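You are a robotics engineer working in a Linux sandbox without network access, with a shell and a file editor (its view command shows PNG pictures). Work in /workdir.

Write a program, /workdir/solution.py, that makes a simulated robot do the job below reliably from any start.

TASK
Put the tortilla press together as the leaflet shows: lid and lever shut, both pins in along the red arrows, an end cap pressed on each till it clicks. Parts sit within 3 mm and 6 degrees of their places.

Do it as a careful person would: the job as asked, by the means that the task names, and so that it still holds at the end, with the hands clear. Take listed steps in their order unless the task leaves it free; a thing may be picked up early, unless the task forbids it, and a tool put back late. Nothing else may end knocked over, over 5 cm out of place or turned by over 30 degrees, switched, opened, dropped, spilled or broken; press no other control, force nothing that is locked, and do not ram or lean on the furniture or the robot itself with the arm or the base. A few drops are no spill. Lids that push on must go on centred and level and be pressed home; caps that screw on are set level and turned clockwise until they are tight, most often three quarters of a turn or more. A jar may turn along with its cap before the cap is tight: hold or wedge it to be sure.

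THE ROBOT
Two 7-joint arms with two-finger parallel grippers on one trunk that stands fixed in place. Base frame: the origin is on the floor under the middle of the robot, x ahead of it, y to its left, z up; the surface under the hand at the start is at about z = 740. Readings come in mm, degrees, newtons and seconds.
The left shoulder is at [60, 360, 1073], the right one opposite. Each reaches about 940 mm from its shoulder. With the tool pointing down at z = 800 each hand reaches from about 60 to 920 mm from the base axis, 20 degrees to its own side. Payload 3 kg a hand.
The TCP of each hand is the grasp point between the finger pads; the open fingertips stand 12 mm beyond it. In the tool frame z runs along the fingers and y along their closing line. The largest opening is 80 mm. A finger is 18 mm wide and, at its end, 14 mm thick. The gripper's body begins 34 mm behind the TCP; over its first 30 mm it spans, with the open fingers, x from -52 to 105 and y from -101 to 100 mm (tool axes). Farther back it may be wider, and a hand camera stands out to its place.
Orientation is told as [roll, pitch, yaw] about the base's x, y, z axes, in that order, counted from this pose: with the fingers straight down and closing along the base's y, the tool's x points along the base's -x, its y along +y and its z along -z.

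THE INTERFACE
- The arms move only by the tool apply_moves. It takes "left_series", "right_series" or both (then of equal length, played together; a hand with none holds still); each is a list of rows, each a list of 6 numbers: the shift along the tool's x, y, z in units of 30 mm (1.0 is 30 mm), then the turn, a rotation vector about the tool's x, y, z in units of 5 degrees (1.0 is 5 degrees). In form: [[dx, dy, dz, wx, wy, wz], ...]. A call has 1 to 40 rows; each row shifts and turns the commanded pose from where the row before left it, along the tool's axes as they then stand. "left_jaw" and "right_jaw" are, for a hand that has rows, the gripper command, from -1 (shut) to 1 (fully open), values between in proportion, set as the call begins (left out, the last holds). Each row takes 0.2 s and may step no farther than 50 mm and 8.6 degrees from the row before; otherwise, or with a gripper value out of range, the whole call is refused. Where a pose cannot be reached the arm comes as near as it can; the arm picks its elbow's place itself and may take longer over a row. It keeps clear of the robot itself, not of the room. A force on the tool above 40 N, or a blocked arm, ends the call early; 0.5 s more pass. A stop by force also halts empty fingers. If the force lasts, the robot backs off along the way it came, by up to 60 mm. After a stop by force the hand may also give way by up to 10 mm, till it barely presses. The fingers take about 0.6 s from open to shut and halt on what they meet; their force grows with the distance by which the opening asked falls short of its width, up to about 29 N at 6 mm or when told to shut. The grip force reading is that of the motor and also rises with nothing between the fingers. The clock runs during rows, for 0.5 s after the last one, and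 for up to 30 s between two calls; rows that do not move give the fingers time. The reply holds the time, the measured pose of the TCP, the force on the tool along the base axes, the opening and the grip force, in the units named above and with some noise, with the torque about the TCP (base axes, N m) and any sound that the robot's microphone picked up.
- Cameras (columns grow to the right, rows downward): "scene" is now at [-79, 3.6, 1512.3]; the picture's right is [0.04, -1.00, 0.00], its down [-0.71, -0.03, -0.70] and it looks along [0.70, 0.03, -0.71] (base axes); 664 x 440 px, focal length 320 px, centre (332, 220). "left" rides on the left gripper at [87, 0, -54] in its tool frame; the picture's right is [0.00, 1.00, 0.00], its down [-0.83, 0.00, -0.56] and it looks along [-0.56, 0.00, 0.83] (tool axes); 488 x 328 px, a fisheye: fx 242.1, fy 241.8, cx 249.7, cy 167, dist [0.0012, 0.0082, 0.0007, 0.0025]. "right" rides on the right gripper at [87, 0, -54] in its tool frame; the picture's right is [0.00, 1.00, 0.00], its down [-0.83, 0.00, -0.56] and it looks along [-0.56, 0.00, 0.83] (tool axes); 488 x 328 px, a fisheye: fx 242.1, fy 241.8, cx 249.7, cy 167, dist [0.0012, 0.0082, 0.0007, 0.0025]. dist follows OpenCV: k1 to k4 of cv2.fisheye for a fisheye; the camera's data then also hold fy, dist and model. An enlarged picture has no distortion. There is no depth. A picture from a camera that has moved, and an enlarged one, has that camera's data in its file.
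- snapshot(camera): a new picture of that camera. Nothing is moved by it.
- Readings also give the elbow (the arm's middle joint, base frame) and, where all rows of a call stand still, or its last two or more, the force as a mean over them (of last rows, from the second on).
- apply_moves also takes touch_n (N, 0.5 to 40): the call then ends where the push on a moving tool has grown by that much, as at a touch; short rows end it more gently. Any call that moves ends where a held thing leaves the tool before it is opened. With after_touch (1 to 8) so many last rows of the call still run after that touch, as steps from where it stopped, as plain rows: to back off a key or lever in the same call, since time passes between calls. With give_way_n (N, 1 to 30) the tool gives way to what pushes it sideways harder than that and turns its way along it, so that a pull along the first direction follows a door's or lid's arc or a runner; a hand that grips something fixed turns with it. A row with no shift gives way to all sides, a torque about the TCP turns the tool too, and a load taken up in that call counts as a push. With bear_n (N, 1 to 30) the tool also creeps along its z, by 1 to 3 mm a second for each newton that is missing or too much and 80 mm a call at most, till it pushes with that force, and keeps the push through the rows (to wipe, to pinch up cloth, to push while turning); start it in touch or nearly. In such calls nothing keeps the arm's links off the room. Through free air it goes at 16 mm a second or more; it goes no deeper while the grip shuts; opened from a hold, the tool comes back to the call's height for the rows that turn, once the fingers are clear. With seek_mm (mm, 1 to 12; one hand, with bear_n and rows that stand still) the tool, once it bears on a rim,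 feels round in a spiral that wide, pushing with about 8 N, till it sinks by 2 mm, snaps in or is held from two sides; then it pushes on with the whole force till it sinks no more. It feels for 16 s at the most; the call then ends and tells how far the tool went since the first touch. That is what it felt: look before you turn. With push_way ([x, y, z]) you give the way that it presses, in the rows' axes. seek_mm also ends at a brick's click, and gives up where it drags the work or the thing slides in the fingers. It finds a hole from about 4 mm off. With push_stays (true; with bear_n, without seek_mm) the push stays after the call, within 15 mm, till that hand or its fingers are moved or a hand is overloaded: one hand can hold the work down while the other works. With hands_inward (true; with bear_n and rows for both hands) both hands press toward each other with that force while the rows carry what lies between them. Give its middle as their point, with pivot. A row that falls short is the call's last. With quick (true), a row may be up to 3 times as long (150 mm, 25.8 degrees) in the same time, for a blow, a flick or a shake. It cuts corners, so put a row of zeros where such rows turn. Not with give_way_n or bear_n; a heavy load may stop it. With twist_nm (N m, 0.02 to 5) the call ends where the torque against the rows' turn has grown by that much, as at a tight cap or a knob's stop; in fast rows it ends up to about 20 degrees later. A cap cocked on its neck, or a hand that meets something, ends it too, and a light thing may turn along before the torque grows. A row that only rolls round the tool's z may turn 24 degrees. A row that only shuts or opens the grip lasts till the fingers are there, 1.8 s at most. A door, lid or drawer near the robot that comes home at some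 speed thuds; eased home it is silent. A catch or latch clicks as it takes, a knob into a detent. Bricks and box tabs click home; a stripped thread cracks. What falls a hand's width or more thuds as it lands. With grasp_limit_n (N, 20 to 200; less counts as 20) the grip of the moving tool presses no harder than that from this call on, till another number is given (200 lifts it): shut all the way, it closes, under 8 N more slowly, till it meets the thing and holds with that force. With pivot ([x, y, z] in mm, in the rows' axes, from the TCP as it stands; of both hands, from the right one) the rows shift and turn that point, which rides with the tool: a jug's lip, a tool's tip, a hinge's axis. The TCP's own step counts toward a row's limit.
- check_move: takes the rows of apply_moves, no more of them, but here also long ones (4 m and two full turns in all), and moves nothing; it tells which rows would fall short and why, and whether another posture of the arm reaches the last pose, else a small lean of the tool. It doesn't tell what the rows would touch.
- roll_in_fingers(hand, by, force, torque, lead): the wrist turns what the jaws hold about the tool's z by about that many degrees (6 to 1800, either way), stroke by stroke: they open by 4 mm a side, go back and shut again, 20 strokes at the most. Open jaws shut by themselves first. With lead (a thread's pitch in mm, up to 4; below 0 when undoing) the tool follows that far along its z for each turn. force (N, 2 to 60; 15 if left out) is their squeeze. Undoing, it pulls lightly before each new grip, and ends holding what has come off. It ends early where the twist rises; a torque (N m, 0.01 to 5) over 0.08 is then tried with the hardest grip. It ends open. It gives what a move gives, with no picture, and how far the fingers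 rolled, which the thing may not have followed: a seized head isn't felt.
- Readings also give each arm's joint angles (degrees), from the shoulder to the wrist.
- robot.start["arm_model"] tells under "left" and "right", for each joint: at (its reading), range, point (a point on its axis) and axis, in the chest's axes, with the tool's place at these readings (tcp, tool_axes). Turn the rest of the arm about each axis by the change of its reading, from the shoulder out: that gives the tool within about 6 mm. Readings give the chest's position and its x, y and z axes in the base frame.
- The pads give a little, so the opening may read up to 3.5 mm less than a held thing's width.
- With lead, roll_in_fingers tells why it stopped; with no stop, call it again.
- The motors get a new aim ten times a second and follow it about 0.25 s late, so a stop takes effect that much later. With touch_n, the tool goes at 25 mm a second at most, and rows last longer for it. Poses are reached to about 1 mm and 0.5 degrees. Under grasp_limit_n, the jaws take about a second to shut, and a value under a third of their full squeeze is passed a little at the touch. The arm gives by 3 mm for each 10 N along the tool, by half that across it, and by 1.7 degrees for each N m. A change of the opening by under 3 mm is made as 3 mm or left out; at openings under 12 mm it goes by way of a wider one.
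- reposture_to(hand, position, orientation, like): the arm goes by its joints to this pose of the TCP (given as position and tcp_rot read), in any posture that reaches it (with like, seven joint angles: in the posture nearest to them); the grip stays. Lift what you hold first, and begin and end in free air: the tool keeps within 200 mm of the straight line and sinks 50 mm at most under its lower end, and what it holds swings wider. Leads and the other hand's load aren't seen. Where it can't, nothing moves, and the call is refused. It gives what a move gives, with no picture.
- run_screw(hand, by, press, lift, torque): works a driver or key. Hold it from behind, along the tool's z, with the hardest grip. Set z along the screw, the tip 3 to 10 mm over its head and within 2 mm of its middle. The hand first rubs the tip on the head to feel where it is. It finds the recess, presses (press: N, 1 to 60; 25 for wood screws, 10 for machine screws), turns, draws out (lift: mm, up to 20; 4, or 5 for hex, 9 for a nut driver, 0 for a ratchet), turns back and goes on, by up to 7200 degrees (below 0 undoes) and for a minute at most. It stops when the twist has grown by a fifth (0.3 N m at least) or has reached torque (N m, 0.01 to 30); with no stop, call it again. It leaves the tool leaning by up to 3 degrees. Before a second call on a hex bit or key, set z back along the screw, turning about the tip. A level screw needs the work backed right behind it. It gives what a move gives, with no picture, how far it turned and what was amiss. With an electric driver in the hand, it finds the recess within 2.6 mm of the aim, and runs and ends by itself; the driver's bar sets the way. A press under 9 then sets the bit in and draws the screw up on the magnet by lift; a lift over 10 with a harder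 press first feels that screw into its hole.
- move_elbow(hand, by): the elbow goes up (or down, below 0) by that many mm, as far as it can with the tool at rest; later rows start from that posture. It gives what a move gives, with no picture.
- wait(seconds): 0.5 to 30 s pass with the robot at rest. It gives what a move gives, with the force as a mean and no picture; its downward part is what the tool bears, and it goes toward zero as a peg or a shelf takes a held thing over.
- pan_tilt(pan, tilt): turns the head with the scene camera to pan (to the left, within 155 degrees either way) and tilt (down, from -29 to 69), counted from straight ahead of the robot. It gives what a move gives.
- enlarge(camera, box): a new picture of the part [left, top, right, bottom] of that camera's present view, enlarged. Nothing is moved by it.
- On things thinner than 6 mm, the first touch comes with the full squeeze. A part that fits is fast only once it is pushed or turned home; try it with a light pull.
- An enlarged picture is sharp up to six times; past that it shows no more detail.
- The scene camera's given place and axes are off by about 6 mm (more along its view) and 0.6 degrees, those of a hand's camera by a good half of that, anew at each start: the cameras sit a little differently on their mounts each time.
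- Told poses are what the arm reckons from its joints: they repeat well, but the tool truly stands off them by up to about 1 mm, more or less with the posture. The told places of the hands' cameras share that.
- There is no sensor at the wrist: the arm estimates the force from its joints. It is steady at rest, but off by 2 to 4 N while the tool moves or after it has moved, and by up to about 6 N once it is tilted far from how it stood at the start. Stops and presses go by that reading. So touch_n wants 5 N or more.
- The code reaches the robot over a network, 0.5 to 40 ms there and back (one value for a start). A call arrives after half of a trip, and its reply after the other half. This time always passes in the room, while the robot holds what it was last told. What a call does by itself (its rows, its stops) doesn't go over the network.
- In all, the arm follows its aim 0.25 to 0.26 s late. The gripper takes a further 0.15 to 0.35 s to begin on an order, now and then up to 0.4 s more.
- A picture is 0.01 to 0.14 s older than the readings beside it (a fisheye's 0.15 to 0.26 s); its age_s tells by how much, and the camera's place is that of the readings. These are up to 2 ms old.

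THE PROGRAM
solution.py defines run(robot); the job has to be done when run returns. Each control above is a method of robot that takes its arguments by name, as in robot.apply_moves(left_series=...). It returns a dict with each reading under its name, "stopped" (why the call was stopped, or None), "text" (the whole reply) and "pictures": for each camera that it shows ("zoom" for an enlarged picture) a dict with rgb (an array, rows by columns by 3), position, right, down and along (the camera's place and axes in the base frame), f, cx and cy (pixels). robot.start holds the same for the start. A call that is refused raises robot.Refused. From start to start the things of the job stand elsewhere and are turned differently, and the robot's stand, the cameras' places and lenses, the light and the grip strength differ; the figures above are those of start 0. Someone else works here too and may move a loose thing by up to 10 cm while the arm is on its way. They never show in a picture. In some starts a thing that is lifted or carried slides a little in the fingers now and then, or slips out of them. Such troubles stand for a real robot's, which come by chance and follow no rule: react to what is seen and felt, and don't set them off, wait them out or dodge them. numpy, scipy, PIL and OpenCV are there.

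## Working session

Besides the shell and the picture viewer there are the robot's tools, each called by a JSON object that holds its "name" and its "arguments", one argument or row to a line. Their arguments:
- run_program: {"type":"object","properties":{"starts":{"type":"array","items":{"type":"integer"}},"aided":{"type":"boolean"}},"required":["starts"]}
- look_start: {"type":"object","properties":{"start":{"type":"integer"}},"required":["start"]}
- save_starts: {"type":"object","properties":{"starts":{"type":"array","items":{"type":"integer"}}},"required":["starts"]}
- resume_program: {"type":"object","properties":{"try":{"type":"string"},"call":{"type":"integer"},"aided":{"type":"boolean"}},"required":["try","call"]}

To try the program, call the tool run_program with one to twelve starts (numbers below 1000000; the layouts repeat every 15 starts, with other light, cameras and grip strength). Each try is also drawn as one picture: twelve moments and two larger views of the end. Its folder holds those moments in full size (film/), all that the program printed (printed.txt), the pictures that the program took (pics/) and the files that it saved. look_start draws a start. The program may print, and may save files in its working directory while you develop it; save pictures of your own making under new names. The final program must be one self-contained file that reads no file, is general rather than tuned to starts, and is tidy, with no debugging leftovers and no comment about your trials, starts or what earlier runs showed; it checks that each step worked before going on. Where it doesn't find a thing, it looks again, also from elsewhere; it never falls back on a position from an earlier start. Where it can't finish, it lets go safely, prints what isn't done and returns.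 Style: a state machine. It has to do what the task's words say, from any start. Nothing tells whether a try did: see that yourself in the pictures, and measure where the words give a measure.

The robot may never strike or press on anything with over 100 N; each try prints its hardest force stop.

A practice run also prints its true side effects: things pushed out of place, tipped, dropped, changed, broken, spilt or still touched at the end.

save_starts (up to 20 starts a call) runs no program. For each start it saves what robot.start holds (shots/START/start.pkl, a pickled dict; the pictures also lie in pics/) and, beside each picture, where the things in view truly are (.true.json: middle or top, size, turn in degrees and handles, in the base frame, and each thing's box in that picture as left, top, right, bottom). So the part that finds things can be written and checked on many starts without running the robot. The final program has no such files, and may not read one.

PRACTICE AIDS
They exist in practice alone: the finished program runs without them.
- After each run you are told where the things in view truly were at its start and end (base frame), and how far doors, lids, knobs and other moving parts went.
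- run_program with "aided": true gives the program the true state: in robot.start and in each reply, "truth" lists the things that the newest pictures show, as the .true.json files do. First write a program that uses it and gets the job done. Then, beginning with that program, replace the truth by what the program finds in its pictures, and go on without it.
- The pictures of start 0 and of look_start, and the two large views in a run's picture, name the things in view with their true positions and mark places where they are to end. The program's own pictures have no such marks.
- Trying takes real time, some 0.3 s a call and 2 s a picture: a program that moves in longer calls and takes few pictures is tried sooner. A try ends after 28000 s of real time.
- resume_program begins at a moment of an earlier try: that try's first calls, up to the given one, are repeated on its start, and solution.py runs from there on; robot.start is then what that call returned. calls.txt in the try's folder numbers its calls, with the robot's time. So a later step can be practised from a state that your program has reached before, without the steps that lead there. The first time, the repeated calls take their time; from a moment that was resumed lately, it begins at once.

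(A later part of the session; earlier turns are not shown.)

```bash
cd /workdir && cat src/30_vision.py
```

```text
# ---------------------------------------------------------------- vision

class Camera:
    """How far a camera truly sits from where it is said to be."""

    def __init__(self, shift, tilt):
        self.pose = Pose()
        self.slack = np.repeat([shift, tilt], 3)


def told_pose(picture):
    u, _, vt = np.linalg.svd(np.column_stack([picture["right"], picture["down"], picture["along"]]))
    return Pose(picture["position"], u @ vt)


def stitched(tiles):
    """One picture out of several enlargements that were taken from the same place."""
    f = float(np.median([tile["f"] for tile in tiles]))
    spans = np.array([(np.array([[0, 0], tile["rgb"].shape[1::-1]]) - [tile["cx"], tile["cy"]]) * f / tile["f"]
                      for tile in tiles])
    centre = -spans[:, 0].min(0)
    size = tuple(int(n) for n in spans[:, 1].max(0) + centre)
    total = np.zeros((size[1], size[0], 4), np.float32)
    for tile, span in zip(tiles, spans):
        rows, columns = (np.minimum(np.arange(n), np.arange(n)[::-1]) + 0.01 for n in tile["rgb"].shape[:2])
        weight = np.outer(rows, columns)[..., None]
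        scale = f / tile["f"]
        shift = span[0] + centre + (scale - 1) / 2
        total += cv2.warpAffine(np.dstack([tile["rgb"] * weight, weight]).astype(np.float32),
                                np.array([[scale, 0, shift[0]], [0, scale, shift[1]]]), size)
    covered = total[..., 3] > 0
    rgb = total[..., :3] / np.maximum(total[..., 3:], 1e-9)
    rgb[~covered] = np.median(rgb[covered], axis=0)
    return dict(tiles[0], rgb=rgb.round().astype(np.uint8), f=f, cx=centre[0], cy=centre[1])


class View:
    """An undistorted picture; `hands` lists the (shape, pose) of grippers that may hide things in it."""

    def __init__(self, picture, camera, hands=()):
        self.rgb, self.camera, self.hands = picture["rgb"], camera, list(hands)
        self.told = told_pose(picture)
        self.f, self.centre = picture["f"], np.array([picture["cx"], picture["cy"]]) - 0.5
        self.size = np.array(self.rgb.shape[1::-1])
        self.image = cv2.GaussianBlur(np.log(self.rgb.astype(np.float32) + 25), (0, 0), 1.0)

    @property
    def pose(self):
        return self.told @ self.camera.pose

    def redness(self):
        excess = self.image[..., 0] - self.image[..., 1:].max(2)
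        return np.clip((excess - 0.38) / 0.2, 0, 1)

    def reds(self):
        """This view with no edges but those round what is red."""
        view = copy.copy(self)
        view.image = np.dstack([self.redness / 2] * 2)
        return view

    def project(self, points):
        seen = self.pose.inv(points)
        return self.centre + self.f * seen[:, :2] / np.maximum(seen[:, 2:], 1.0)

    def shows(self, points, blockers=()):
        pixels = self.project(points)
        shown = ((pixels > 3) & (pixels < self.size - 4)).all(1)
        eye = self.pose.p
        for shape, pose in [*blockers, *self.hands]:
            rays, middle = unit(points - eye), pose(shape.middle) - eye
            near = np.flatnonzero(shown & (np.linalg.norm(np.cross(rays, middle), axis=1) < shape.radius))
            if len(near):
                shown[near] = ~shape.hides(pose.inv(points[near]), pose.inv(eye))
        return shown

    def sample(self, image, pixels):
        pixels = pixels.astype(np.float32)
        return cv2.remap(image, pixels[..., 0], pixels[..., 1], cv2.INTER_LINEAR, borderMode=cv2.BORDER_REPLICATE)

    def edges_near(self, pixels, normals, reach):
        """Offset and sharpness (0 to 1) of the three clearest edges within `reach` pixels along each normal."""
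        offsets = np.arange(-reach - 2, reach + 3)
        lines = pixels[:, None] + offsets[:, None] * normals[:, None]
        beside = 2 * normals[:, None, ::-1] * [1, -1]
        colours = sum(self.sample(self.image, lines + k * beside) for k in (-1, 0, 1)) / 3
        slope = np.linalg.norm(colours[:, 2:] - colours[:, :-2], axis=2) / 2
        before, here, after = slope[:, :-2], slope[:, 1:-1], slope[:, 2:]
        peaks = np.where((here > before) & (here >= after), here, 0)
        fraction = np.clip(0.5 * (before - after) / np.minimum(before - 2 * here + after, -1e-9), -0.5, 0.5)
        best = np.argsort(-peaks, axis=1)[:, :3]
        strength = np.take_along_axis(peaks, best, 1) ** 2
        return offsets[2:-2][best] + np.take_along_axis(fraction, best, 1), strength / (strength + 0.04 ** 2)

    def colour_fit(self, shape, pose, blockers, if_hidden):
        """How far (0 to 1) the picture is red where a shape is."""
        skin, red = shape.skin
        points = pose(skin[red])
        points = points[self.shows(points, blockers)]
        if len(points) <= 0.3 * red.sum():
            return if_hidden if red.any() else 1.0
        return min(1.0, self.sample(self.redness, self.project(points)[None]).mean() / 0.5)

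    def shows_hole(self, centre, axis, radius):
        """Whether a round face is clearly darker in its middle than at its rim."""
        inner, rim = (self.sample(self.image, self.project(circle(centre, axis, share * radius))[None])[..., 0]
                      for share in (0.33, 0.8))
        return np.median(rim) - np.percentile(inner, 20) > 0.22

    def unexplained(self, known):
        """A mask of the picture: 0 on the known (shape, pose) pairs, 1 elsewhere."""
        mask = np.ones(self.rgb.shape[:2], np.float32)
        for shape, pose in known:
            for solid in shape.solids:
                if self.pose.inv(pose(solid.corners))[:, 2].min() > 10:
                    cv2.fillConvexPoly(mask, cv2.convexHull(self.project(pose(solid.corners)).astype(np.int32)), 0)
        return cv2.erode(mask, np.ones((5, 5)))

    def plan_maps(self, corner, cells, cell, z, mask):
        """The plane at height z seen from above: eight maps of edges by their direction, then one of red."""
        fine = cell / 2
        to_camera = self.pose.inv
        lens = np.array([[self.f, 0, self.centre[0]], [0, self.f, self.centre[1]], [0, 0, 1]])
        warp = lens @ np.column_stack([fine * to_camera.R[:, :2], to_camera([*corner, z])])
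        step = fine * self.f / max(to_camera([*(corner + cells * fine), z])[2], 30.0)
        image = cv2.GaussianBlur(self.image, (0, 0), 0.4 * step) if step > 1.5 else self.image
        plan, red, mask = (cv2.warpPerspective(source, warp, tuple(int(n) for n in 2 * cells), borderMode=border,
                                               flags=cv2.INTER_LINEAR | cv2.WARP_INVERSE_MAP)
                           for source, border in ((image, cv2.BORDER_REPLICATE), (self.redness, cv2.BORDER_CONSTANT),
                                                  (mask, cv2.BORDER_CONSTANT)))
        gx, gy = (cv2.Sobel(plan, -1, *order, scale=1 / 8) for order in ((1, 0), (0, 1)))
        cosine, sine = (gx * gx - gy * gy).sum(2), (2 * gx * gy).sum(2)
        power = np.hypot(cosine, sine) + 1e-9
        sharpness = mask * power / (power + 0.05 ** 2)
        maps = []
        for angle in np.arange(8) * np.pi / 4:
            agreement = np.maximum((cosine * math.cos(angle) + sine * math.sin(angle)) / power, 0)
            maps.append(cv2.blur(cv2.dilate(sharpness * agreement ** 2, np.ones((3, 3))), (3, 3))[::2, ::2])
        maps = [maps[k] - 0.4 * maps[k - 4] for k in range(8)]
        return maps + [np.ascontiguousarray((red * mask)[::2, ::2])]


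def likeness(view, shape, lies, middle, half, cell, known):
    """For each lie, a map of how well the view shows the shape at the places within `half` cells of `middle`."""
    border = math.ceil((shape.radius + norm(shape.middle) + 30) / cell)
    corner = middle[:2] - (half + border) * cell
    wide, high = 2 * half + 1
    eye = view.pose.p
    mask = view.unexplained([*known, *view.hands])
    maps = functools.lru_cache(maxsize=None)(lambda z: view.plan_maps(corner, 2 * (half + border) + 1, cell, z, mask))
    skin, red = shape.skin
    reds = skin[red][np.linspace(0, red.sum() - 1, 24).astype(int)] if red.any() else skin[:0]
    for lie in lies:
        pose = Pose([*middle[:2], lie.p[2]], lie.R)
        points, ways, weights = shape.outline(pose.inv(eye))
        order = np.searchsorted(np.cumsum(weights), (np.arange(64) + 0.5) / 64 * weights.sum())
        points, ways = pose(points[order]), ways[order] @ pose.R.T
        sights = (points - eye) / (points - eye)[:, 2:]
        ways = ways - ways[:, 2:] * sights
        kinds = np.round(np.arctan2(ways[:, 0], -ways[:, 1]) * 8 / np.pi).astype(int) % 8
        points, kinds = np.vstack([points, pose(reds)]), np.r_[kinds, np.full(len(reds), 8)]
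        levels = np.round(points[:, 2] / (8 * cell)) * 8 * cell
        points = eye + (points - eye) * ((levels - eye[2]) / (points[:, 2] - eye[2]))[:, None]
        places = np.clip(np.round((points[:, :2] - middle[:2]) / cell).astype(int) + border, 0, 2 * border)
        score = np.zeros((high, wide), np.float32)
        for level, kind, (i, j) in zip(levels, kinds, places):
            score += maps(level)[kind][j:j + high, i:i + wide]
        yield score / len(kinds)


def search(views, shape, lies, middle, reach, cell, known=(), count=3):
    """The likeliest poses of a shape, best first.

    Each lie gives a height and an orientation; it is tried at all places within `reach` (x, y) of `middle`.
    """
    half = np.ceil(np.broadcast_to(reach, 2) / cell).astype(int)
    best, which = np.full(2 * half[::-1] + 1, -1, np.float32), np.zeros(2 * half[::-1] + 1, int)
    for index, scores in enumerate(zip(*(likeness(view, shape, lies, middle, half, cell, known) for view in views))):
        score = sum(scores) / len(views)
        which[score > best] = index
        best = np.maximum(best, score)
    found = []
    apart = max(1, round(0.25 * shape.radius / cell))
    for _ in range(count):
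        j, i = np.unravel_index(np.argmax(best), best.shape)
        if best[j, i] <= 0:
            break
        lie = lies[which[j, i]]
        found.append((float(best[j, i]), Pose([*(middle[:2] + ([i, j] - half) * cell), lie.p[2]], lie.R)))
        best[max(0, j - apart):j + apart + 1, max(0, i - apart):i + apart + 1] = -1
    return found


class Guess:
    """A shape at a pose; `slack` tells how far it may be from the expected one, in mm and degrees along its axes."""

    def __init__(self, shape, pose, slack, views=None, expected=None, focus=(0, math.inf)):
        self.shape, self.pose, self.slack, self.views = shape, pose, np.array(slack, float), views
        self.expected = expected or pose
        self.focus = focus      # centre and radius of the piece of the shape that counts
        self.support = 0.0      # the share of its visible outline that lies on edges of the pictures
        self.shown = 0.0        # the length of that outline in mm
        self.score = 0.0        # how sure it is that the thing is there


class Match:
    """The outline of a guess in a view, and the edges of the picture near it; lengths are in mm."""

    def __init__(self, view, guess, blockers, reach):
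        self.view, self.guess = view, guess
        camera = view.pose
        points, ways, weights = guess.shape.outline(guess.pose.inv(camera.p))
        counted = np.linalg.norm(points - guess.focus[0], axis=1) < guess.focus[1]
        points, ways = guess.pose(points), ways @ guess.pose.R.T
        self.normals = np.cross(unit(points - camera.p), ways)
        shown = counted & view.shows(points, blockers) & (np.linalg.norm(self.normals, axis=1) > 0.3)
        self.points, self.normals, self.weights = points[shown], unit(self.normals[shown]), weights[shown]
        if shown.any():
            pixels = view.project(self.points)
            across = unit((view.project(self.points + 0.1 * ways[shown]) - pixels)[:, ::-1] * [1, -1])
            rate = ((view.project(self.points + 0.1 * self.normals) - pixels) * across).sum(1)[:, None] / 0.1
            self.pixel = float(np.median(1 / np.abs(rate)))
            self.reach = max(reach, 2.5 * self.pixel)
            offsets, self.sharpness = view.edges_near(pixels, across, math.ceil(self.reach / self.pixel))
            self.offsets = offsets / rate

    def leverage(self, frame):
        """How the outline moves along its normals as the frame shifts and turns along its own axes."""
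        turning = np.radians(np.cross(self.points - frame.p, self.normals))
        return np.hstack([self.normals @ frame.R, turning @ frame.R])

    def pull(self, moved, width):
        """Where each point is drawn to and how firmly, once the outline has moved that far."""
        shares = self.sharpness * np.exp(-0.5 * ((self.offsets - moved[:, None]) / width) ** 2)
        total = shares.sum(1)
        return (shares * self.offsets).sum(1) / (total + 1e-9), self.weights * total / (total + 0.15)

    def support(self):
        tolerance = 0.45 + 0.9 * self.pixel
        return self.weights @ (self.sharpness * np.exp(-0.5 * (self.offsets / tolerance) ** 2)).max(1)


def fit(views, guesses, blockers=(), cameras=(), reaches=(6, 4, 2.5, 1.5, 1)):
    """Moves the guesses, and the listed cameras, till the outlines lie on the edges in the views."""
    bodies = [*guesses, *cameras]
    starts = [guess.expected for guess in guesses] + [camera.pose for camera in cameras]
    columns = {body: slice(6 * k, 6 * k + 6) for k, body in enumerate(bodies)}
    stiffness = 1 / np.concatenate([body.slack for body in bodies]) ** 2

    def matches(reach):
        every = (Match(view, guess, [*blockers, *((g.shape, g.pose) for g in guesses
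                                                  if g is not guess and view in (g.views or views))], reach)
                 for guess in guesses for view in guess.views or views)
        return [match for match in every if len(match.points)]

    for reach in reaches:
        found = matches(reach)
        slopes = [np.zeros((len(match.points), len(stiffness))) for match in found]
        for match, slope in zip(found, slopes):
            slope[:, columns[match.guess]] = match.leverage(match.guess.pose)
            if match.view.camera in columns:
                slope[:, columns[match.view.camera]] = -match.leverage(match.view.pose)
        strain = np.concatenate([np.r_[(start.inv @ body.pose).p, turn_vector(start.R.T @ body.pose.R)]
                                 for start, body in zip(starts, bodies)])
        step = np.zeros(len(stiffness))
        for share in (0.5, 0.4, 0.33, 0.33):
            matrix, force = np.diag(stiffness), -stiffness * strain
            for match, slope in zip(found, slopes):
                goal, weights = match.pull(slope @ step, share * match.reach)
                weights = weights / (0.4 ** 2 + match.pixel ** 2 + (0.2 * match.reach) ** 2)
                matrix = matrix + slope.T @ (weights[:, None] * slope)
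                force = force + slope.T @ (weights * goal)
            step = np.linalg.solve(matrix, force)
        for body in bodies:
            body.pose = body.pose @ Pose(step[columns[body]][:3], turn(step[columns[body]][3:]))
    found = matches(reaches[-1])
    for guess in guesses:
        own = [match for match in found if match.guess is guess]
        weight = sum(match.weights.sum() for match in own)
        guess.shown = weight * guess.shape.spacing
        guess.support = sum(match.support() for match in own) / max(weight, 1e-9)
```

```bash
cd /workdir && cat src/40_world.py
```

```text
# ---------------------------------------------------------------- the things and where they are

TABLE_Z = 740.0


class Grip:
    """The tool in a thing's axes: closing along x, its camera toward `way` * y, its fingers pitched toward +y.

    With a `side` the same grip is turned about the thing's y; the thing is then laid down with that side up.
    """

    def __init__(self, y, z, way, width, opening, pitch=0, side=0, frame=Pose(), laid=Pose()):
        self.pose = rolled(Pose(), side) @ frame @ Pose([0, y, z], rx(pitch) @ frame_along(-EZ, way * EY))
        self.laid = rolled(laid, -side)
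        self.width, self.opening = width, opening


def rolled(pose, roll):
    return pose @ Pose(R=ry(roll))


def stands(pose):
    return abs(pose.R[2, 1]) > 0.7


def both_ways(*angles):
    return (0, *(side * angle for angle in angles for side in (1, -1)))


PITCHES = both_ways(10, 20, 30)
SIDES = (0, 90, 180, 270)
HANDLE = Pose(HANDLE_START, frame_along(np.cross(EX, HANDLE_WAY)))


def spine_grips(places, ways=(1, -1)):
    return [Grip(y, 27, way, 14, 40, pitch) for pitch in PITCHES for way in ways for y in places]


def bar_grips(places, ways=(-1, 1), sides=(0,), pitches=PITCHES):
    return [Grip(y, 7, way, 14, 28, pitch, side) for pitch in pitches for way in ways for y in places for side in sides]


def handle_grips():
    return [Grip(y, z, way, 16, 26, pitch, 0, rolled(HANDLE, roll + side), rolled(Pose(), -side))
            for z in (4, 8) for roll in both_ways(15, 30, 34) for pitch in both_ways(15) for way in (1, -1)
            for y in (20, 40, 60) for side in SIDES]


def toppling_grips():
    """On a cap that stands on its end; it is put down so far tilted that it falls on its side."""
    return [Grip(-8.5, 4.6, -1, 17, 32, 55, side, laid=Pose(3 * EZ, rx(-30))) for side in range(0, 360, 30)]


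def ear_grips(hole):
    return [Grip(hole[1], hole[2] + 5, way, 48, 80, pitch) for pitch in PITCHES for way in (1, -1)]


def centring_grips(aside):
    """On the lever and the lid's spine at once."""
    return [Grip(0, 55, way, 14, 34, pitch, frame=Pose(aside * EX)) for pitch in PITCHES for way in (1, -1)]


class Kind:
    """What is known beforehand about a sort of thing: how it is searched for, and how it is gripped."""

    def __init__(self, name, shape, cell, yaws, lie=Pose(), twins=(), slack=(6, 6, 0.2, 0.03, 0.03, 5), enough=0.45,
                 sure=0.0, leans=(), nudges=(), grips=(), spare_grips=(), rolls=(0,), rises=(0,)):
        self.name, self.shape, self.cell, self.yaws = name, shape, cell, yaws
        self.small = shape.radius < 50      # a pin or a cap
        self.lie = lie                      # its pose at yaw 0 when it rests on a level face
        self.twins = [Pose(), *twins]       # turns that leave it looking much the same
        self.nudges = nudges                # and small moves that do
        self.slack = np.array(slack, float)
        self.enough, self.sure = enough, sure       # scores from which a find counts, and from which it ends the search
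        self.leans = leans                  # turns at which a long part may rest on other things
        self.grips = grips                  # by which it is fitted with the camera on the hinge, best first
        self.spare_grips = spare_grips      # by which it is only brought within reach
        self.rolls = rolls                  # turns about its y by which a grip may differ
        self.rises = rises                  # and mm by which it may be higher

    def poses(self, height, lie=None):
        lie = lie or self.lie
        return [Pose(lie.p + height * EZ, rz(yaw) @ lie.R) for yaw in self.yaws]

    def leaning_poses(self, headings, heights):
        """Its poses at all leans, with the lowest corner at those heights over the table."""
        return [Pose((TABLE_Z + height - (self.shape.corners @ lean[2]).min()) * EZ, rz(yaw) @ lean)
                for lean in self.leans for yaw in headings for height in heights]


def yaws(step, low=0, high=360):
    return np.arange(low, high, step)


HALF_TURN = Pose(R=rz(180))
ON_PIN_REST, ON_CAP_REST = Pose(30 * EZ), Pose(29 * EZ)

TABLE_KIND = Kind("table", TABLE, 8, yaws(1, -1, 2), slack=(20, 20, 0.1, 0.01, 0.01, 0.5), enough=0.15)
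LEAFLET_KIND = Kind("leaflet", LEAFLET, 6, yaws(3, -45, 46), slack=(10, 10, 0.2, 0.03, 0.03, 3), enough=0.2)
BASE_KIND = Kind("base", BASE, 4, yaws(5), twins=[HALF_TURN], enough=0.35)
ROUGH_BASE_KIND = Kind("base", BASE, 4, yaws(5), twins=[HALF_TURN], slack=(8, 8, 8, 0.6, 0.6, 5), enough=0.4)
LID_KIND = Kind("lid", LID, 4, yaws(6), twins=[HALF_TURN], slack=(6, 6, 1.5, 1, 1, 5), sure=0.72,
                leans=[rx(pitch) @ ry(roll) for pitch, roll in itertools.product(both_ways(7, 14, 21), repeat=2)],
                grips=spine_grips([40, 25, 55], [1]), spare_grips=spine_grips([12, -45, 70]))
LEVER_KIND = Kind("lever", LEVER, 3, yaws(4), Pose(14 * EZ), [rolled(Pose(), side) for side in SIDES[1:]],
                  slack=(6, 6, 6, 4, 4, 4), sure=0.66, nudges=[Pose(by * EY) for by in (-10, -5, 5, 10)],
                  leans=[rx(pitch) @ ry(side) for pitch in both_ways(4, 8, 12, 16, 20) for side in SIDES],
                  grips=bar_grips([55, 45, 65, 35], [-1]),
                  spare_grips=bar_grips([85, 55, 115, 25], sides=SIDES) + handle_grips(),
                  rolls=both_ways(5, 10), rises=(0, 2, 4))
PIN_KIND = Kind("pin", PIN, 1.5, yaws(6), Pose(9 * EZ, rx(-5)), [Pose(61 * EY, rz(180))], slack=(3, 3, 1.5, 2, 0.1, 6),
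                enough=0.54, sure=0.66, nudges=[Pose(4 * EY), Pose(-4 * EY), Pose(R=rz(4)), Pose(R=rz(-4))],
                leans=[rx(pitch) for pitch in (-5, 3, -13, 11, -21)], grips=[Grip(0, 3, -1, 17, 36)],
                spare_grips=[Grip(y, z, way, width, width + 9, pitch) for pitch in PITCHES for way in (-1, 1)
                             for y, z, width in ((0, 3, 17), (22, 6, 8), (45, 7, 8))],
                rolls=both_ways(5, 10, 15, 20, 25), rises=(0, 1, 2.5))
CAP_KIND = Kind("cap", CAP, 1.5, yaws(15, 90, 270), Pose(9 * EZ), [Pose(R=rx(-90))], slack=(3, 3, 1.5, 2, 0.1, 15),
                grips=[Grip(-7.5, 10, 1, 17, 30, 35), Grip(-5, 10, -1, 17, 30, 25)],
                spare_grips=[Grip(0, 7, way, 17, 32, pitch) for pitch in PITCHES for way in (-1, 1)] + toppling_grips(),
                rolls=both_ways(5, 10, 15), rises=(0, 1))
PIN_REST_KIND = Kind("pin rest", PIN_REST, 3, yaws(5, 0, 180), twins=[HALF_TURN], enough=0.35)
CAP_REST_KIND = Kind("cap rest", CAP_REST, 3, yaws(5, 0, 180), enough=0.35)
LEVER_REST_KIND = Kind("lever rest", LEVER_REST, 3, yaws(4, 0, 180), twins=[HALF_TURN], enough=0.35)


class Step:
    """A part, its seat on the base, and the way out of that seat to where the part is free."""

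    def __init__(self, name, kind, seat, out, sides, hole):
        self.name, self.kind, self.seat, self.out, self.sides, self.hole = name, kind, seat, out, sides, hole
        self.small = kind.small
        self.rolls = kind.rolls if self.small else (0,)

    def offsets(self, seen):
        """How far a part at that pose in the base's axes is out and aside (mm) and turned (degrees), at the hinge."""
        point = self.seat.p if self.small else self.hole
        off = seen(self.seat.inv(point)) - point
        out = off @ unit(self.out)
        angle = angle_between(seen.R[:, 1], self.seat.R[:, 1]) if self.small else self.seat.gap(seen)[1]
        return out, norm(off - out * unit(self.out)), angle


def hinge_steps(name, kind, seat, sides, hole):
    return [Step(name, kind, seat, 28 * EZ, sides, hole),
            Step("pin of the " + name, PIN_KIND, Pose(hole + 30 * EX, rz(90)), 68 * EX, ["right"], hole),
            Step("cap of the " + name, CAP_KIND, Pose(hole - 32.5 * EX, rz(-90)), -19 * EX, ["left"], hole)]


STEPS = (hinge_steps("lid", LID_KIND, Pose(PLATE_TOP * EZ), ["left", "right"], LOW_BORE)
         + hinge_steps("lever", LEVER_KIND, Pose(TALL_BORE), ["right", "left"], TALL_BORE))
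BACKING = Grip(-19.3, 6, -1, 0, 0, 25)      # shut fingertips against the head of a pin
PRESSING = Grip(-22.3, 5, 1, 0, 0, 35)      # and against the end of a cap


@functools.lru_cache(maxsize=None)
def press_shape(done):
    """The base with the parts of that many steps on it."""
    return press_shape(done - 1).joined(STEPS[done - 1].kind.shape, STEPS[done - 1].seat) if done else BASE


class Thing:
    def __init__(self, kind, pose=None):
        self.kind, self.name, self.shape = kind, kind.name, kind.shape
        self.pose = pose        # None while it is not found, or in a hand

    @property
    def body(self):
        return self.shape, self.pose

    @property
    def middle(self):
        return self.pose(self.shape.middle)


def clearance(shape, pose, bodies, limit=30.0):
    """The least distance, up to `limit`, between a shape at a pose and some (shape, pose) pairs."""
    least = limit
    middle, inverse = pose(shape.middle), pose.inv
    for other, where in bodies:
        if norm(where(other.middle) - middle) < shape.radius + other.radius + least:
            points = (inverse @ where)(other.skin[0])
            near = ((points > shape.low - least) & (points < shape.high + least)).all(1)
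            if near.any():
                least = min(least, shape.distances(points[near]).min())
    return least


class World:
    def __init__(self):
        self.table, self.leaflet, self.base = Thing(TABLE_KIND), Thing(LEAFLET_KIND), Thing(BASE_KIND)
        self.pin_rest, self.cap_rest = Thing(PIN_REST_KIND), Thing(CAP_REST_KIND)
        self.rests = [Thing(LEVER_REST_KIND), self.pin_rest, self.cap_rest]
        self.loose = [Thing(step.kind) for step in STEPS]       # the parts that are not on the press yet

    @property
    def done(self):
        return len(STEPS) - len(self.loose)

    @property
    def things(self):
        return sorted([self.base, self.leaflet, *self.loose, *self.rests],
                      key=lambda thing: (thing.kind.small, thing in self.rests))

    def parts(self, kind, base=None):
        """The loose parts of a kind that have been found, the nearest to the base first."""
        found = [thing for thing in self.loose if thing.kind is kind and thing.pose]
        return sorted(found, key=lambda thing: norm(thing.middle - (base or self.base.pose).p))

    def used_up(self, index, base):
        """The loose parts that are taken for the steps up to that one."""
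        kinds = [step.kind for step in STEPS[self.done:index + 1]]
        return [thing for kind in set(kinds) for thing in self.parts(kind, base)[:kinds.count(kind)]]

    def bodies(self, *left_out):
        return [thing.body for thing in self.things if thing.pose and thing not in left_out]

    def seated(self):
        return [(step.kind.shape, self.base.pose @ step.seat) for step in STEPS[:self.done]]

    def count_in(self, thing):
        """Makes a part that is seated a piece of the press."""
        self.loose.remove(thing)
        self.base.shape = press_shape(self.done)

    def count_out(self):
        """Takes the last step back, so that it is checked again; gives its part."""
        step = STEPS[self.done - 1]
        self.loose.append(Thing(step.kind, self.base.pose @ step.seat))
        self.base.shape = press_shape(self.done)
        return self.loose[-1]

    def inside(self, points):
        """How far some points stay inside the table's front and side edges."""
        x, y, _ = self.table.pose.inv(np.atleast_2d(points)).T
        return min(x.min(), 600 - np.abs(y).max())

    def haunts(self, thing):
        """Where a thing may be, the likeliest first: pairs of its poses there and some areas as (middle, reach)."""
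        kind = thing.kind
        if thing is self.table:
            return self.nearby(thing, 30) if thing.pose else [(kind.poses(TABLE_Z), [(np.array([570, 100]), (170, 300))])]
        corner = self.table.pose.p[:2]
        if thing is self.leaflet:
            return [(kind.poses(TABLE_Z), [(corner + [480, 0], (250, 500))])]
        top = [(corner + [290, y], (290, 200)) for y in (-400, 0, 400)]
        haunts = [(kind.poses(TABLE_Z), top)]
        for rest, sort, lie in ((self.pin_rest, PIN_KIND, ON_PIN_REST), (self.cap_rest, CAP_KIND, ON_CAP_REST)):
            if kind is sort and rest.pose:
                haunts.insert(0, (kind.poses(TABLE_Z, lie), [(rest.middle, 55)]))
        if self.base.pose and thing in self.loose:
            haunts.append((kind.poses(TABLE_Z + PLATE_TOP) + kind.poses(TABLE_Z + 48), [(self.base.middle, 130)]))
        if kind.leans and not kind.small:
            haunts.append((kind.leaning_poses(yaws(6), (0, 28)), top))
        return haunts

    def nearby(self, thing, reach):
        """The haunts of a thing that has been seen, but only roughly."""
        kind, pose = thing.kind, thing.pose
        turns = np.array(both_ways(*(kind.yaws[1:7] - kind.yaws[0])))
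        axes = np.eye(3) if stands(pose) else pose.R
        haunts = [([Pose(pose.p, rz(yaw) @ axes) for yaw in turns], [(pose.p, reach)])]
        if kind.leans:
            haunts.append((kind.leaning_poses(pose.yaw + turns, range(0, 49, 6)), [(pose.p, 2 * reach)]))
        return haunts

    def rate(self, thing, pose, views, others, reaches=(6, 4, 2.5, 1.5, 1), slack=None, expected=None):
        """Fits a thing from that pose on; the guess gets a score, 0 where the thing cannot be there."""
        kind = thing.kind
        height = pose.p[2] - kind.lie.p[2] - TABLE_Z
        if slack is None and kind.small and abs(height) < 3 and not stands(pose):
            pose, slack = pose.shifted(-height * EZ), kind.slack * [1, 1, 0.1, 1, 1, 1]     # it lies on the table
        guess = Guess(thing.shape, pose, kind.slack if slack is None else slack, expected=expected)
        fit(views, [guess], others, reaches=reaches)
        whole = thing.shape.outline(guess.pose.inv(views[0].pose.p))[2].sum() * thing.shape.spacing
        guess.score = guess.support * min(1.0, guess.shown / (0.3 * whole))
        return guess

    def refine(self, thing, pose, views, others):
        """The best fit of a thing from that pose on and from some beside it."""
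        return max((self.rate(thing, pose @ nudge, views, others, (4, 2.5, 1.5, 1))
                    for nudge in (Pose(), *thing.kind.nudges)), key=lambda guess: guess.score)

    def sighting(self, thing, views, lies, areas, left_out, doubts):
        """The best fit of a thing in one haunt, if it is good enough."""
        kind, others, heights = thing.kind, self.bodies(thing, *left_out), [lie.p[2] for lie in lies]
        under = self.rests * (thing not in self.rests) + [self.base] * bool(max(heights) > TABLE_Z + 25)
        known = self.bodies(thing, *left_out, *under)
        searched = views if np.ptp(heights) else views[:1]
        hits = sorted((hit for area in areas for hit in search(searched, thing.shape, lies, *area, kind.cell, known)),
                      key=lambda hit: -hit[0])
        rated = []
        for (alike, pose), twin in itertools.product(hits[:4], kind.twins):
            if alike > 0.7 * hits[0][0]:
                guess = self.rate(thing, pose @ twin, views, others, (1.5 * kind.cell + 2,) * len(views) + (4, 2.5, 1.5))
                guess = self.refine(thing, guess.pose, views, others) if len(views) > 1 else guess
                if thing in self.loose:
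                    guess.score *= views[0].colour_fit(thing.shape, guess.pose, others, 0.5)
                guess.score -= sum(0.15 if guess.pose.gap(place)[0] < 15 else 0.05 for sort, place in doubts if sort is kind)
                rated.append((alike + guess.score - 0.05 * stands(guess.pose), guess))
        return next((guess for _, guess in sorted(rated, key=lambda pair: -pair[0])
                     if guess.score > kind.enough and self.may_be(thing, guess.pose, left_out)), None)

    def find(self, thing, views, haunts, left_out=(), doubts=()):
        """Searches for a thing till it is sure of it, and tells whether it was found.

        `doubts` lists the (kind, pose) of earlier finds that a closer look did not bear out.
        """
        best = None
        for lies, areas in haunts:
            guess = self.sighting(thing, views, lies, areas, left_out, doubts)
            if guess and (best is None or guess.score > best.score):
                best = guess
            if best and best.score > thing.kind.sure:
                break
        if best:
            thing.pose = best.pose
        return best is not None

    def may_be(self, thing, pose, left_out):
        """Whether a thing at that pose would be on the table, and not deep in it or in another thing."""
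        if thing is self.table:
            return True
        depth = -clearance(thing.shape, pose, self.bodies(thing, *left_out, *self.rests))
        if thing in self.loose:
            depth = max(depth, TABLE_Z - pose(thing.shape.corners)[:, 2].min())
        return self.inside(pose(thing.shape.middle)) > 0 and depth < (5 if thing.kind.small else 9)
```

```bash
cd /workdir && cat src/50_arm.py src/60_plan.py
```

```text
# ---------------------------------------------------------------- the arms

class Trouble(Exception):
    """A step did not go as it should."""


MOUNT = Pose([86.6, 0, -53.7], frame_along([-0.5616, 0, 0.8274], EY))       # a hand's camera in tool axes
FISHEYE_F, FISHEYE_CENTRE, FISHEYE_SIZE = 242.0, np.array([249.7, 167.0]), np.array([488, 328])
STILL = [[0.0] * 6]
PALM_ROOM = 3.0         # mm that the body of a hand stays farther from things than its fingers


def rows_through(poses):
    return [np.r_[a.inv(b.p) / 30, turn_vector(a.R.T @ b.R) / 5].tolist() for a, b in zip(poses, poses[1:])]


def room(tool, opening, bodies, limit=30.0, floor=TABLE_Z):
    """How far a hand at that pose is from the bodies and the table, up to `limit`."""
    least = limit
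    for shape, extra in ((PALM, PALM_ROOM), (fingers_shape(round(opening)), 0.0)):
        least = min(least, tool(shape.corners)[:, 2].min() - floor - extra)
        least = clearance(shape, tool, bodies, least + extra) - extra
    return least


class Load:
    """A thing in a hand."""

    def __init__(self, thing, place, grip):
        self.thing, self.grip = thing, grip
        self.place = self.first_place = place       # its pose in tool axes, now and when it was gripped
        self.tries = 0


class Arm:
    def __init__(self, rig, side):
        self.rig, self.side = rig, side
        self.sign = 1 if side == "left" else -1
        self.shoulder = np.array([60.0, 360.0 * self.sign, 1073.0])
        self.park = Pose([480, 510 * self.sign, 1050], DOWN)
        self.upright = np.array([19 * self.sign, -16, 0, 139, 0, 57, 19 * self.sign])       # joint angles when parked
        self.camera = Camera(3.0, 0.4)
        self.offset = np.zeros(3)       # from the told TCP to where the told camera puts it
        self.load = None
        self.told, self.joints, self.opening, self.force = Pose(), self.upright, 80.0, np.zeros(3)

    def read(self, reply):
        if self.side + "_position" in reply:
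            angles = Rotation.from_euler("xyz", reply[self.side + "_tcp_rot"], degrees=True)
            self.told = Pose(reply[self.side + "_position"], angles.as_matrix() @ DOWN)
            self.joints, self.opening = np.array(reply[self.side + "_joint angles"]), reply[self.side + "_opening"]
            self.force = np.array(reply.get(self.side + "_mean force", reply[self.side + "_contact_force"]))

    @property
    def pose(self):
        return self.told.shifted(self.offset)

    @property
    def hand(self):
        return [(PALM, self.pose), (fingers_shape(round(self.opening)), self.pose)]

    @property
    def other(self):
        return self.rig.arms["right" if self.side == "left" else "left"]

    def lean_and_twist(self, tool):
        """The tool's lean as a rotation vector, its yaw as the wrist gets there, and the middle of the wrist's range."""
        axis = tool.R[:, 2]
        lean = unit([axis[1], -axis[0], 0]) * angle_between(-EZ, axis)
        middle = heading(tool.p - 207 * axis - self.shoulder) - 45 * self.sign
        return lean, middle + wrap(Pose(R=turn(-lean) @ tool.R).yaw - middle), middle

    def spans(self, tool, margin):
        """Whether the arm is long enough; the tool may hold many positions."""
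        x, y, z = ((self.shoulder - tool.p) @ tool.R).T
        return np.hypot(np.hypot(x, y) - 88, z + 207) < 719.4 - margin

    def reaches(self, tool, margin=10.0):
        if tool.R[2, 2] > -0.5 or not self.spans(tool, margin):
            return False
        _, twist, middle = self.lean_and_twist(tool)
        return abs(twist - middle) < 155 - margin

    def line(self, start, goal, step):
        """Poses from start to goal, about `step` mm apart, that turn the wrist the way it can go."""
        (lean, twist, _), (lean_to, twist_to, _) = self.lean_and_twist(start), self.lean_and_twist(goal)
        count = math.ceil(max(norm(goal.p - start.p), 5 * math.hypot(norm(lean_to - lean), twist_to - twist), 0.01) / step)
        return [Pose(start.p + part * (goal.p - start.p),
                     turn(lean + part * (lean_to - lean)) @ rz(twist + part * (twist_to - twist)) @ DOWN)
                for part in np.arange(1, count + 1) / count]

    def play(self, rows, **options):
        """Runs rows; tells whether a touch that was asked for ended them."""
        for first in range(0, len(rows), 38):
            reply = self.rig.call("apply_moves", **{self.side + "_series": rows[first:first + 38] + STILL * 2}, **options)
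            if self.load and self.opening < 3:
                name, self.load = self.load.thing.name, None
                raise Trouble(f"the {name} slipped out of the {self.side} hand")
            if reply["stopped"] and "touch_n" not in options:
                raise Trouble(f"the {self.side} arm was stopped: {reply['stopped']}")
            if reply["stopped"]:
                return True
        return False

    def follow(self, poses, **options):
        touched = self.play(rows_through([self.pose, *poses]), **options)
        distance, angle = self.pose.gap(poses[-1])
        if not touched and (distance > 15 or angle > 6):
            raise Trouble(f"the {self.side} arm fell short by {distance:.0f} mm and {angle:.0f} degrees")
        return touched

    def move(self, goal, step=15, **options):
        return self.follow(self.line(self.pose, goal, step), **options)

    def feel(self, goal, force=8):
        """Goes slowly, and tells whether it touched something on the way."""
        return self.move(goal, 4, touch_n=force)

    def settle(self, goal):
        for _ in range(4):
            distance, angle = self.pose.gap(goal)
            if distance < 0.25 and angle < 0.2:
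                break
            self.move(goal, 6)

    def shift_rows(self, by, step):
        """Rows that shift the commanded pose, which under a load is not the measured one."""
        count = max(1, math.ceil(norm(by) / step))
        return [np.r_[by @ self.pose.R / (30 * count), 0, 0, 0].tolist()] * count

    def shift(self, by, step=10, **options):
        return self.play(self.shift_rows(by, step), **options)

    def jaws(self, opening):
        if opening == 0 or abs(opening - self.opening) > 2:
            self.play(STILL * 4, **{self.side + "_jaw": min(opening / 40 - 1, 1.0)})

    def free(self, tool, bodies, limit):
        """The clearance of the hand and its load at that pose, up to `limit`."""
        least = room(tool, self.opening, bodies, limit)
        if self.load:
            shape, pose = self.load.thing.shape, tool @ self.load.place
            least = clearance(shape, pose, bodies, min(least, pose(shape.corners)[:, 2].min() - TABLE_Z))
        return least

    def routes(self, goal):
        """Ways to a goal that keep clear of what is known, the lowest first."""
        bodies = self.rig.world.bodies() + self.other.hand
        start, margin = self.pose, 18.0 if self.load else 35.0
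        rise, sink = (self.free(pose, bodies, margin) for pose in (start, goal))
        for inward, height in itertools.product((0, 60, 150), (0, 70, 100, 130, 170, 220, 280, 350)):
            first, last = (Pose([*pose.p[:2], max(pose.p[2], TABLE_Z + height)], pose.R) for pose in (start, goal))
            near_first, near_last = (pose.shifted(-inward * EX) for pose in (first, last))
            corners = [start, first, near_first, near_last, last, goal]
            limits = [min(rise, margin) - 3, min(rise, margin) - 3, margin, min(sink, margin) - 3, min(sink, margin) - 3]
            legs = [(self.line(a, b, 20 if self.load else 35), limit)
                    for a, b, limit in zip(corners, corners[1:], limits) if max(a.gap(b)) > 0.01]
            if all(self.reaches(pose, -8) and self.free(pose, bodies, limit + 1) >= limit
                   for leg, limit in legs for pose in leg):
                yield [leg for leg, _ in legs]

    def travel(self, goal):
        if max(self.pose.gap(goal)) < 3:
            return
        legs = next(self.routes(goal), None)
        if legs is None:
            raise Trouble(f"there is no free way for the {self.side} arm")
        self.follow([pose for leg in legs for pose in [*leg, leg[-1]]])

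    def retire(self):
        """Parks the hand, and straightens the arm if its elbow has wandered."""
        self.travel(self.park)
        if np.abs(self.joints - self.upright).max() > 35:
            self.rig.call("reposture_to", hand=self.side, position=self.park.p.tolist(), orientation=[0, 0, 0],
                          like=self.upright.tolist())

    def look(self, middle, radius):
        """An enlarged view of a ball in the room."""
        self.rig.call("wait", seconds=0.5)
        seen = (self.pose @ MOUNT).inv(middle)
        pixel = FISHEYE_CENTRE + FISHEYE_F * unit(seen[:2]) * math.atan2(norm(seen[:2]), seen[2])
        half = min(FISHEYE_F * math.atan2(radius, norm(seen)), FISHEYE_SIZE[1] / 2)
        pixel = np.clip(pixel, half, FISHEYE_SIZE - half)
        reply = self.rig.call("enlarge", camera=self.side, box=np.r_[pixel - half, pixel + half].tolist())
        picture = reply["pictures"]["zoom"]
        self.offset = (told_pose(picture) @ MOUNT.inv).p - self.told.p
        return View(picture, self.camera, self.hand + self.other.hand)

    def viewpoints(self, point, distance, yaws, leans):
        """Tool poses in reach and clear of things, from which the camera looks at a point in these directions."""
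        bodies = self.rig.world.bodies() + self.other.hand
        for farther, lean, yaw in itertools.product((0, 60, 130), leans, yaws):
            camera = Pose(R=rz(yaw) @ ry(lean) @ DOWN) @ MOUNT
            tool = Pose(point - (distance + farther) * camera.R[:, 2], camera.R) @ MOUNT.inv
            if self.reaches(tool, 15) and self.free(tool, bodies, 36) > 35:
                yield tool


class Rig:
    """The robot, with its readings kept up to date."""

    def __init__(self, robot, world):
        self.robot, self.world = robot, world
        self.arms = {side: Arm(self, side) for side in ("left", "right")}
        self.scene = Camera(6.0, 0.6)
        self.head = robot.start["head pan, tilt"]
        self.sounds = []
        for arm in self.arms.values():
            arm.read(robot.start)

    def call(self, control, **arguments):
        try:
            reply = getattr(self.robot, control)(**arguments)
        except self.robot.Refused as refusal:
            raise Trouble(f"{control} was refused: {refusal}") from refusal
        for arm in self.arms.values():
            arm.read(reply)
        if reply.get("heard"):
            self.sounds.append(str(reply["heard"]))
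        return reply

    def overview(self):
        """A sharp picture of the whole table, put together from enlargements of the scene camera."""
        self.call("wait", seconds=0.5)
        whole = View(self.call("snapshot", camera="scene")["pictures"]["scene"], self.scene)
        tiles = []
        for x, y in itertools.product((630, 930), (-380, 50, 480)):
            middle = np.array([[x, y, TABLE_Z]])
            half = whole.size * (whole.f * 300 / whole.pose.inv(middle)[0, 2] / whole.size[0])
            pixel = np.clip(whole.project(middle)[0], half, whole.size - half)
            reply = self.call("enlarge", camera="scene", box=np.r_[pixel - half, pixel + half].tolist())
            tiles.append(reply["pictures"]["zoom"])
        return View(stitched(tiles), self.scene, [body for arm in self.arms.values() for body in arm.hand])


# ---------------------------------------------------------------- planning

HOVER = 90.0        # mm that a hand stands back from a grip to look at it


def backed(tool, by):
    return tool @ Pose(-by * EZ)


class Seating:
    """How an arm works at the press: its grip, the seat as rolled for it, and how far short of that it stops."""

    def __init__(self, arm, grip, seat, short, cost):
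        self.arm, self.grip, self.seat, self.short, self.cost = arm, grip, seat, short, cost


class Picking:
    """How an arm takes a thing."""

    def __init__(self, arm, thing, grip, roll, rise):
        self.arm, self.thing, self.grip, self.roll, self.rise = arm, thing, grip, roll, rise

    @property
    def tool(self):
        return (rolled(self.thing.pose, self.roll) @ self.grip.pose).shifted(self.rise * EZ)


@functools.lru_cache(maxsize=None)
def approaches(index, grip):
    """The ways to a step's seat that keep a hand off the press, as (roll, short, tool poses in the base's axes)."""
    step, base, ways = STEPS[index], Pose(TABLE_Z * EZ), []
    for roll in step.rolls:
        for short in (8, 18, 28) if step.kind is PIN_KIND and grip.width else (0,):
            out = step.out if grip.width else 20 * unit(step.out)
            tools = [rolled(step.seat, roll).shifted(by) @ grip.pose for by in (short * unit(out), out)]
            if room(base @ tools[0], min(grip.opening, 32), [(press_shape(index), base)], 2) > 1:
                ways.append((roll, short, [*tools, tools[0].toward(tools[1], 0.5)]))
                break
    return ways


class Planner:
    """Chooses arms, grips and places that are in reach and clear of things."""

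    def __init__(self, world, arms):
        self.world, self.arms = world, arms
        self.blocked = []       # tool poses on the way to which a hand has met something

    def seatings(self, index, base, others, grips=None, margin=2.0):
        """The ways to work at a step's seat, roughly the best first; they cost more where they lean or are tight."""
        step = STEPS[index]
        for rank, grip in enumerate(grips or step.kind.grips):
            for (roll, short, tools), side in itertools.product(approaches(index, grip), step.sides):
                arm, tools, gap = self.arms[side], [base @ tool for tool in tools], 20.0
                if all(arm.reaches(tool, 6 + 2 * margin) for tool in tools):
                    for tool in tools:
                        gap = room(tool, grip.opening, others, gap) if gap > margin else gap
                    if gap > margin:
                        cost = abs(roll) + 100 / gap - 5 + 10 * rank / len(step.kind.grips)
                        yield Seating(arm, grip, rolled(step.seat, roll), short, cost)

    def seating(self, *arguments):
        return min(itertools.islice(self.seatings(*arguments), 3), key=lambda seating: seating.cost, default=None)

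    def pickings(self, thing, grips, arms=None, others=None, margin=8.0):
        others = self.world.bodies(thing) if others is None else others
        kind = thing.kind
        floor = TABLE_Z - 1 if kind.small else TABLE_Z      # for a small part the fingertips go right down to the table
        for roll, rise, grip, arm in itertools.product(kind.rolls, kind.rises, grips, arms or self.arms.values()):
            picking = Picking(arm, thing, grip, roll, rise)
            tool = picking.tool
            if (arm.reaches(tool, margin) and arm.reaches(backed(tool, HOVER), 0)
                    and not any(max(tool.gap(pose)) < 8 for pose in self.blocked)
                    and all(room(backed(tool, by), grip.opening, others, 2, floor) > 1 for by in (0, 25))
                    and clearance(PALM, tool, [thing.body], 5) > PALM_ROOM):
                yield picking

    def present_seatings(self, part):
        """The best seating for the present step with each arm and grip that has one."""
        world, best = self.world, {}
        for seating in sorted(self.seatings(world.done, world.base.pose, world.bodies(part, world.base)),
                              key=lambda seating: seating.cost):
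            best.setdefault((seating.arm, seating.grip), seating)
        return best

    def fetching(self, part):
        """The best way to take a part so that the same hand can fit it, or None."""
        seatings = self.present_seatings(part)
        return next((way for way in self.pickings(part, part.kind.grips) if (way.arm, way.grip) in seatings), None)

    def tasks(self, first):
        """What the hands have to do at the press from a step on to the end of its hinge, as (step's index, grips)."""
        last = first // 3 * 3 + 2
        return [(last - 1, [BACKING])] + [(index, STEPS[index].kind.grips) for index in range(last, first - 1, -1)]

    def hinge_cost(self, base, first, margin):
        """How awkward those tasks are with the base at that pose; infinite if one can't be done."""
        world, cost = self.world, 0.0
        if world.inside(base(FEET)) < 4 + 1.5 * margin:
            cost = 20.0 if first < 3 else math.inf
        for index, grips in self.tasks(first):
            others = world.bodies(world.base, *world.used_up(index, base))
            seating = self.seating(index, base, others, grips, margin)
            if seating is None:
                return math.inf
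            cost += seating.cost
        return cost

    def blocks(self, base):
        """Whether the press at that pose would be in the way of taking the next parts."""
        for index in range(self.world.done, self.world.done // 3 * 3 + 3):
            kind, press = STEPS[index].kind, [(press_shape(index), base)]
            ways = [way for thing in self.world.parts(kind)
                    for way in itertools.islice(self.pickings(thing, kind.grips, others=[]), 4)]
            if ways and all(clearance(PALM, way.tool, press) < 12 for way in ways):
                return True
        return False

    def work_places(self, spacing, away):
        """Poses of the base, at least so far away, at which the present hinge can be finished, the best first."""
        world, base, poses, rated = self.world, self.world.base, [], []
        grid = np.array([[x, y, base.pose.p[2]] for x in range(540, 840, spacing) for y in range(-120, 300, spacing)])
        grid = grid[np.linalg.norm(grid - base.pose.p, axis=1) >= away]
        for yaw in range(-150, -49, 10):
            spanned = [np.any([self.arms[side].spans(Pose(grid, rz(yaw)) @ tools[0], 16) for grip in grips[:10]
                               for _, _, tools in approaches(index, grip) for side in STEPS[index].sides], axis=0)
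                       for index, grips in self.tasks(world.done)]
            poses += [Pose(place, rz(yaw)) for place in grid[np.all(spanned, axis=0)]]
        others = world.bodies(base)
        for effort, pose in sorted(((norm(pose.p - base.pose.p) / 15 + abs(pose.yaw + 100) / 10, pose) for pose in poses),
                                   key=lambda pair: pair[0]):
            if sum(cost < effort + 2 for cost, _ in rated) >= 8:
                break
            gap = clearance(base.shape, pose, others, 20) if world.inside(pose(FEET[:4])) > 25 else 0
            if gap > 7:
                cost = self.hinge_cost(pose, world.done, 4) + 100 / gap - 5
                if cost < math.inf:
                    later = min(self.hinge_cost(pose, 3, 4) / 2, 10) if world.done < 3 else 0
                    rated.append((effort + cost + later, pose))
        return (pose for _, pose in sorted(rated, key=lambda pair: pair[0]) if not self.blocks(pose))

    def tracks(self, goal, margin):
        """Ways for the base to slide to a goal without touching anything, the shortest first."""
        world, base = self.world, self.world.base
        start, others = base.pose, world.bodies(base)
        margin = min(margin, *(clearance(base.shape, pose, others) - 1 for pose in (start, goal)))
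        feet = FEET if all(world.inside(pose(FEET)) > 10 for pose in (start, goal)) else FEET[:4]
        brink = min(8, world.inside(start(feet)) - 2)
        short_turn = wrap(goal.yaw - start.yaw)
        detours = sorted(itertools.product(range(-75, 76, 25), repeat=2), key=norm)
        for detour, turning, shares in itertools.product(detours, (short_turn, short_turn - math.copysign(360, short_turn)),
                                                         ((0.5, 0.5), (0, 1), (0, 0), (1, 1))):
            if abs(turning) > 230:
                continue
            via = (start.p + goal.p) / 2 + [*detour, 0]
            corners = np.array([[*start.p, 0], *([*via, share * turning] for share in shares), [*goal.p, turning]])
            track = [Pose(place[:3], rz(place[3]) @ start.R) for a, b in zip(corners, corners[1:]) if norm(b - a) > 1
                     for place in np.linspace(a, b, math.ceil(norm((b - a) * [1, 1, 1, 3]) / 9) + 1)[1:]]
            if track and all(world.inside(pose(feet)) > brink and clearance(base.shape, pose, others) > margin
                             for pose in track[::2]):
                yield track

    def sliding(self, away=0):
        """How to bring the base to a work place, as (picking, track), or None."""
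        world, base = self.world, self.world.base
        grips = ear_grips(TALL_BORE) * (world.done < 5) + ear_grips(LOW_BORE) * (world.done < 2)
        grips += [Grip(TALL_BORE[1] + 45, 66, way, 14, 34, pitch) for pitch in PITCHES for way in (1, -1) if world.done > 4]
        pickings, others = list(self.pickings(base, grips)), world.bodies(base)
        places = ((goal, margin) for spacing, margin in ((18, 12), (8, 5))
                  for goal in itertools.islice(self.work_places(spacing, away), 12))
        for goal, margin in places:
            for track, picking in itertools.product(itertools.islice(self.tracks(goal, margin), 8), pickings):
                tools = [pose @ picking.grip.pose for pose in track]
                twists = [picking.arm.lean_and_twist(tool)[1] for tool in [picking.tool, *tools]]
                if (np.abs(np.diff(twists)).max() < 90 and all(picking.arm.reaches(tool) for tool in tools)
                        and all(room(tool, 80, others, 9) > 8 for tool in tools[::-2])):
                    return picking, track
        return None

    def handover(self, lever):
        """How one hand takes the lever and the other takes it over a quarter turn on, as (picking, pose, grip), or None."""
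        pickings = list(self.pickings(lever, bar_grips([115, 55, 45], sides=SIDES[1:], pitches=both_ways(10, 20))))
        seatings = self.present_seatings(lever)
        grips = [grip for _, grip in seatings] + bar_grips([55, 115], sides=(0, 90, 270), pitches=[0])
        for grip, picking in itertools.product(grips, pickings):
            given, taken, taker = picking.grip.pose, grip.pose, picking.arm.other
            apart = taken.p[1] - given.p[1]
            if (abs(apart) < 55 or given.R[1, 0] * apart > 0 or taken.R[1, 0] * apart < 0
                    or abs(given.R[:, 1] @ taken.R[:, 1]) > 0.5 or given.R[1, 2] * apart < -5 or taken.R[1, 2] * apart > 5):
                continue
            axes = frame_along(given.R[:, 2] + taken.R[:, 2], given.R[:, 2] - taken.R[:, 2])
            held = Pose([560, 0, TABLE_Z + 190], frame_along(-EZ, -picking.arm.sign * EY) @ axes.T)
            pose = held @ Pose(-(given.p + taken.p) / 2)
            if picking.arm.reaches(pose @ given) and taker.reaches(pose @ taken):
                return picking, pose, grip
        return None

    def places(self, part, near):
        """Free places on the table for a part, the nearest to a pose first."""
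        world, lie = self.world, part.kind.lie
        others, middle = world.bodies(part), part.shape.middle
        poses = [Pose([x, y, TABLE_Z + lie.p[2]], rz(yaw) @ lie.R) @ Pose(-middle * [1, 1, 0])
                 for x in range(580, 860, 40) for y in range(-440, 520, 40) for yaw in yaws(30)]
        poses.sort(key=lambda pose: norm(pose(middle) - near(middle)) + angle_between(pose.R[:, 1], near.R[:, 1]) / 2)
        return (pose for pose in poses
                if world.inside(pose(part.shape.corners)) > 45 and clearance(part.shape, pose, others) > 20)

    def laying(self, arm, part, grip, near):
        """A pose at which a hand can lay a part down and from which it can be fetched, or None."""
        others = self.world.bodies(part)
        fitting = list(self.present_seatings(part)) or list(itertools.product(self.arms.values(), part.kind.grips))
        for pose in self.places(part, near):
            down = next(self.pickings(Thing(part.kind, pose @ grip.laid), [grip], [arm], others, 20), None)
            if down and any(any(self.pickings(Thing(part.kind, pose), [fit_grip], [fitter], others, 20))
                            for fitter, fit_grip in fitting[:6]):
                return rolled(down.thing.pose, down.roll)
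        return None

    def free_place(self, arm):
        pose = self.laying(arm, arm.load.thing, arm.load.grip, arm.pose @ arm.load.place)
        if pose is None:
            raise Trouble(f"there is no free place for the {arm.load.thing.name}")
        return pose

    def ferrying(self, part):
        """How to lay a part where it can be fetched from, as (picking, its new pose), or None."""
        for picking in itertools.islice(self.pickings(part, part.kind.spare_grips, margin=1), 4):
            pose = self.laying(picking.arm, part, picking.grip, part.pose)
            if pose:
                return picking, pose
        return None
```

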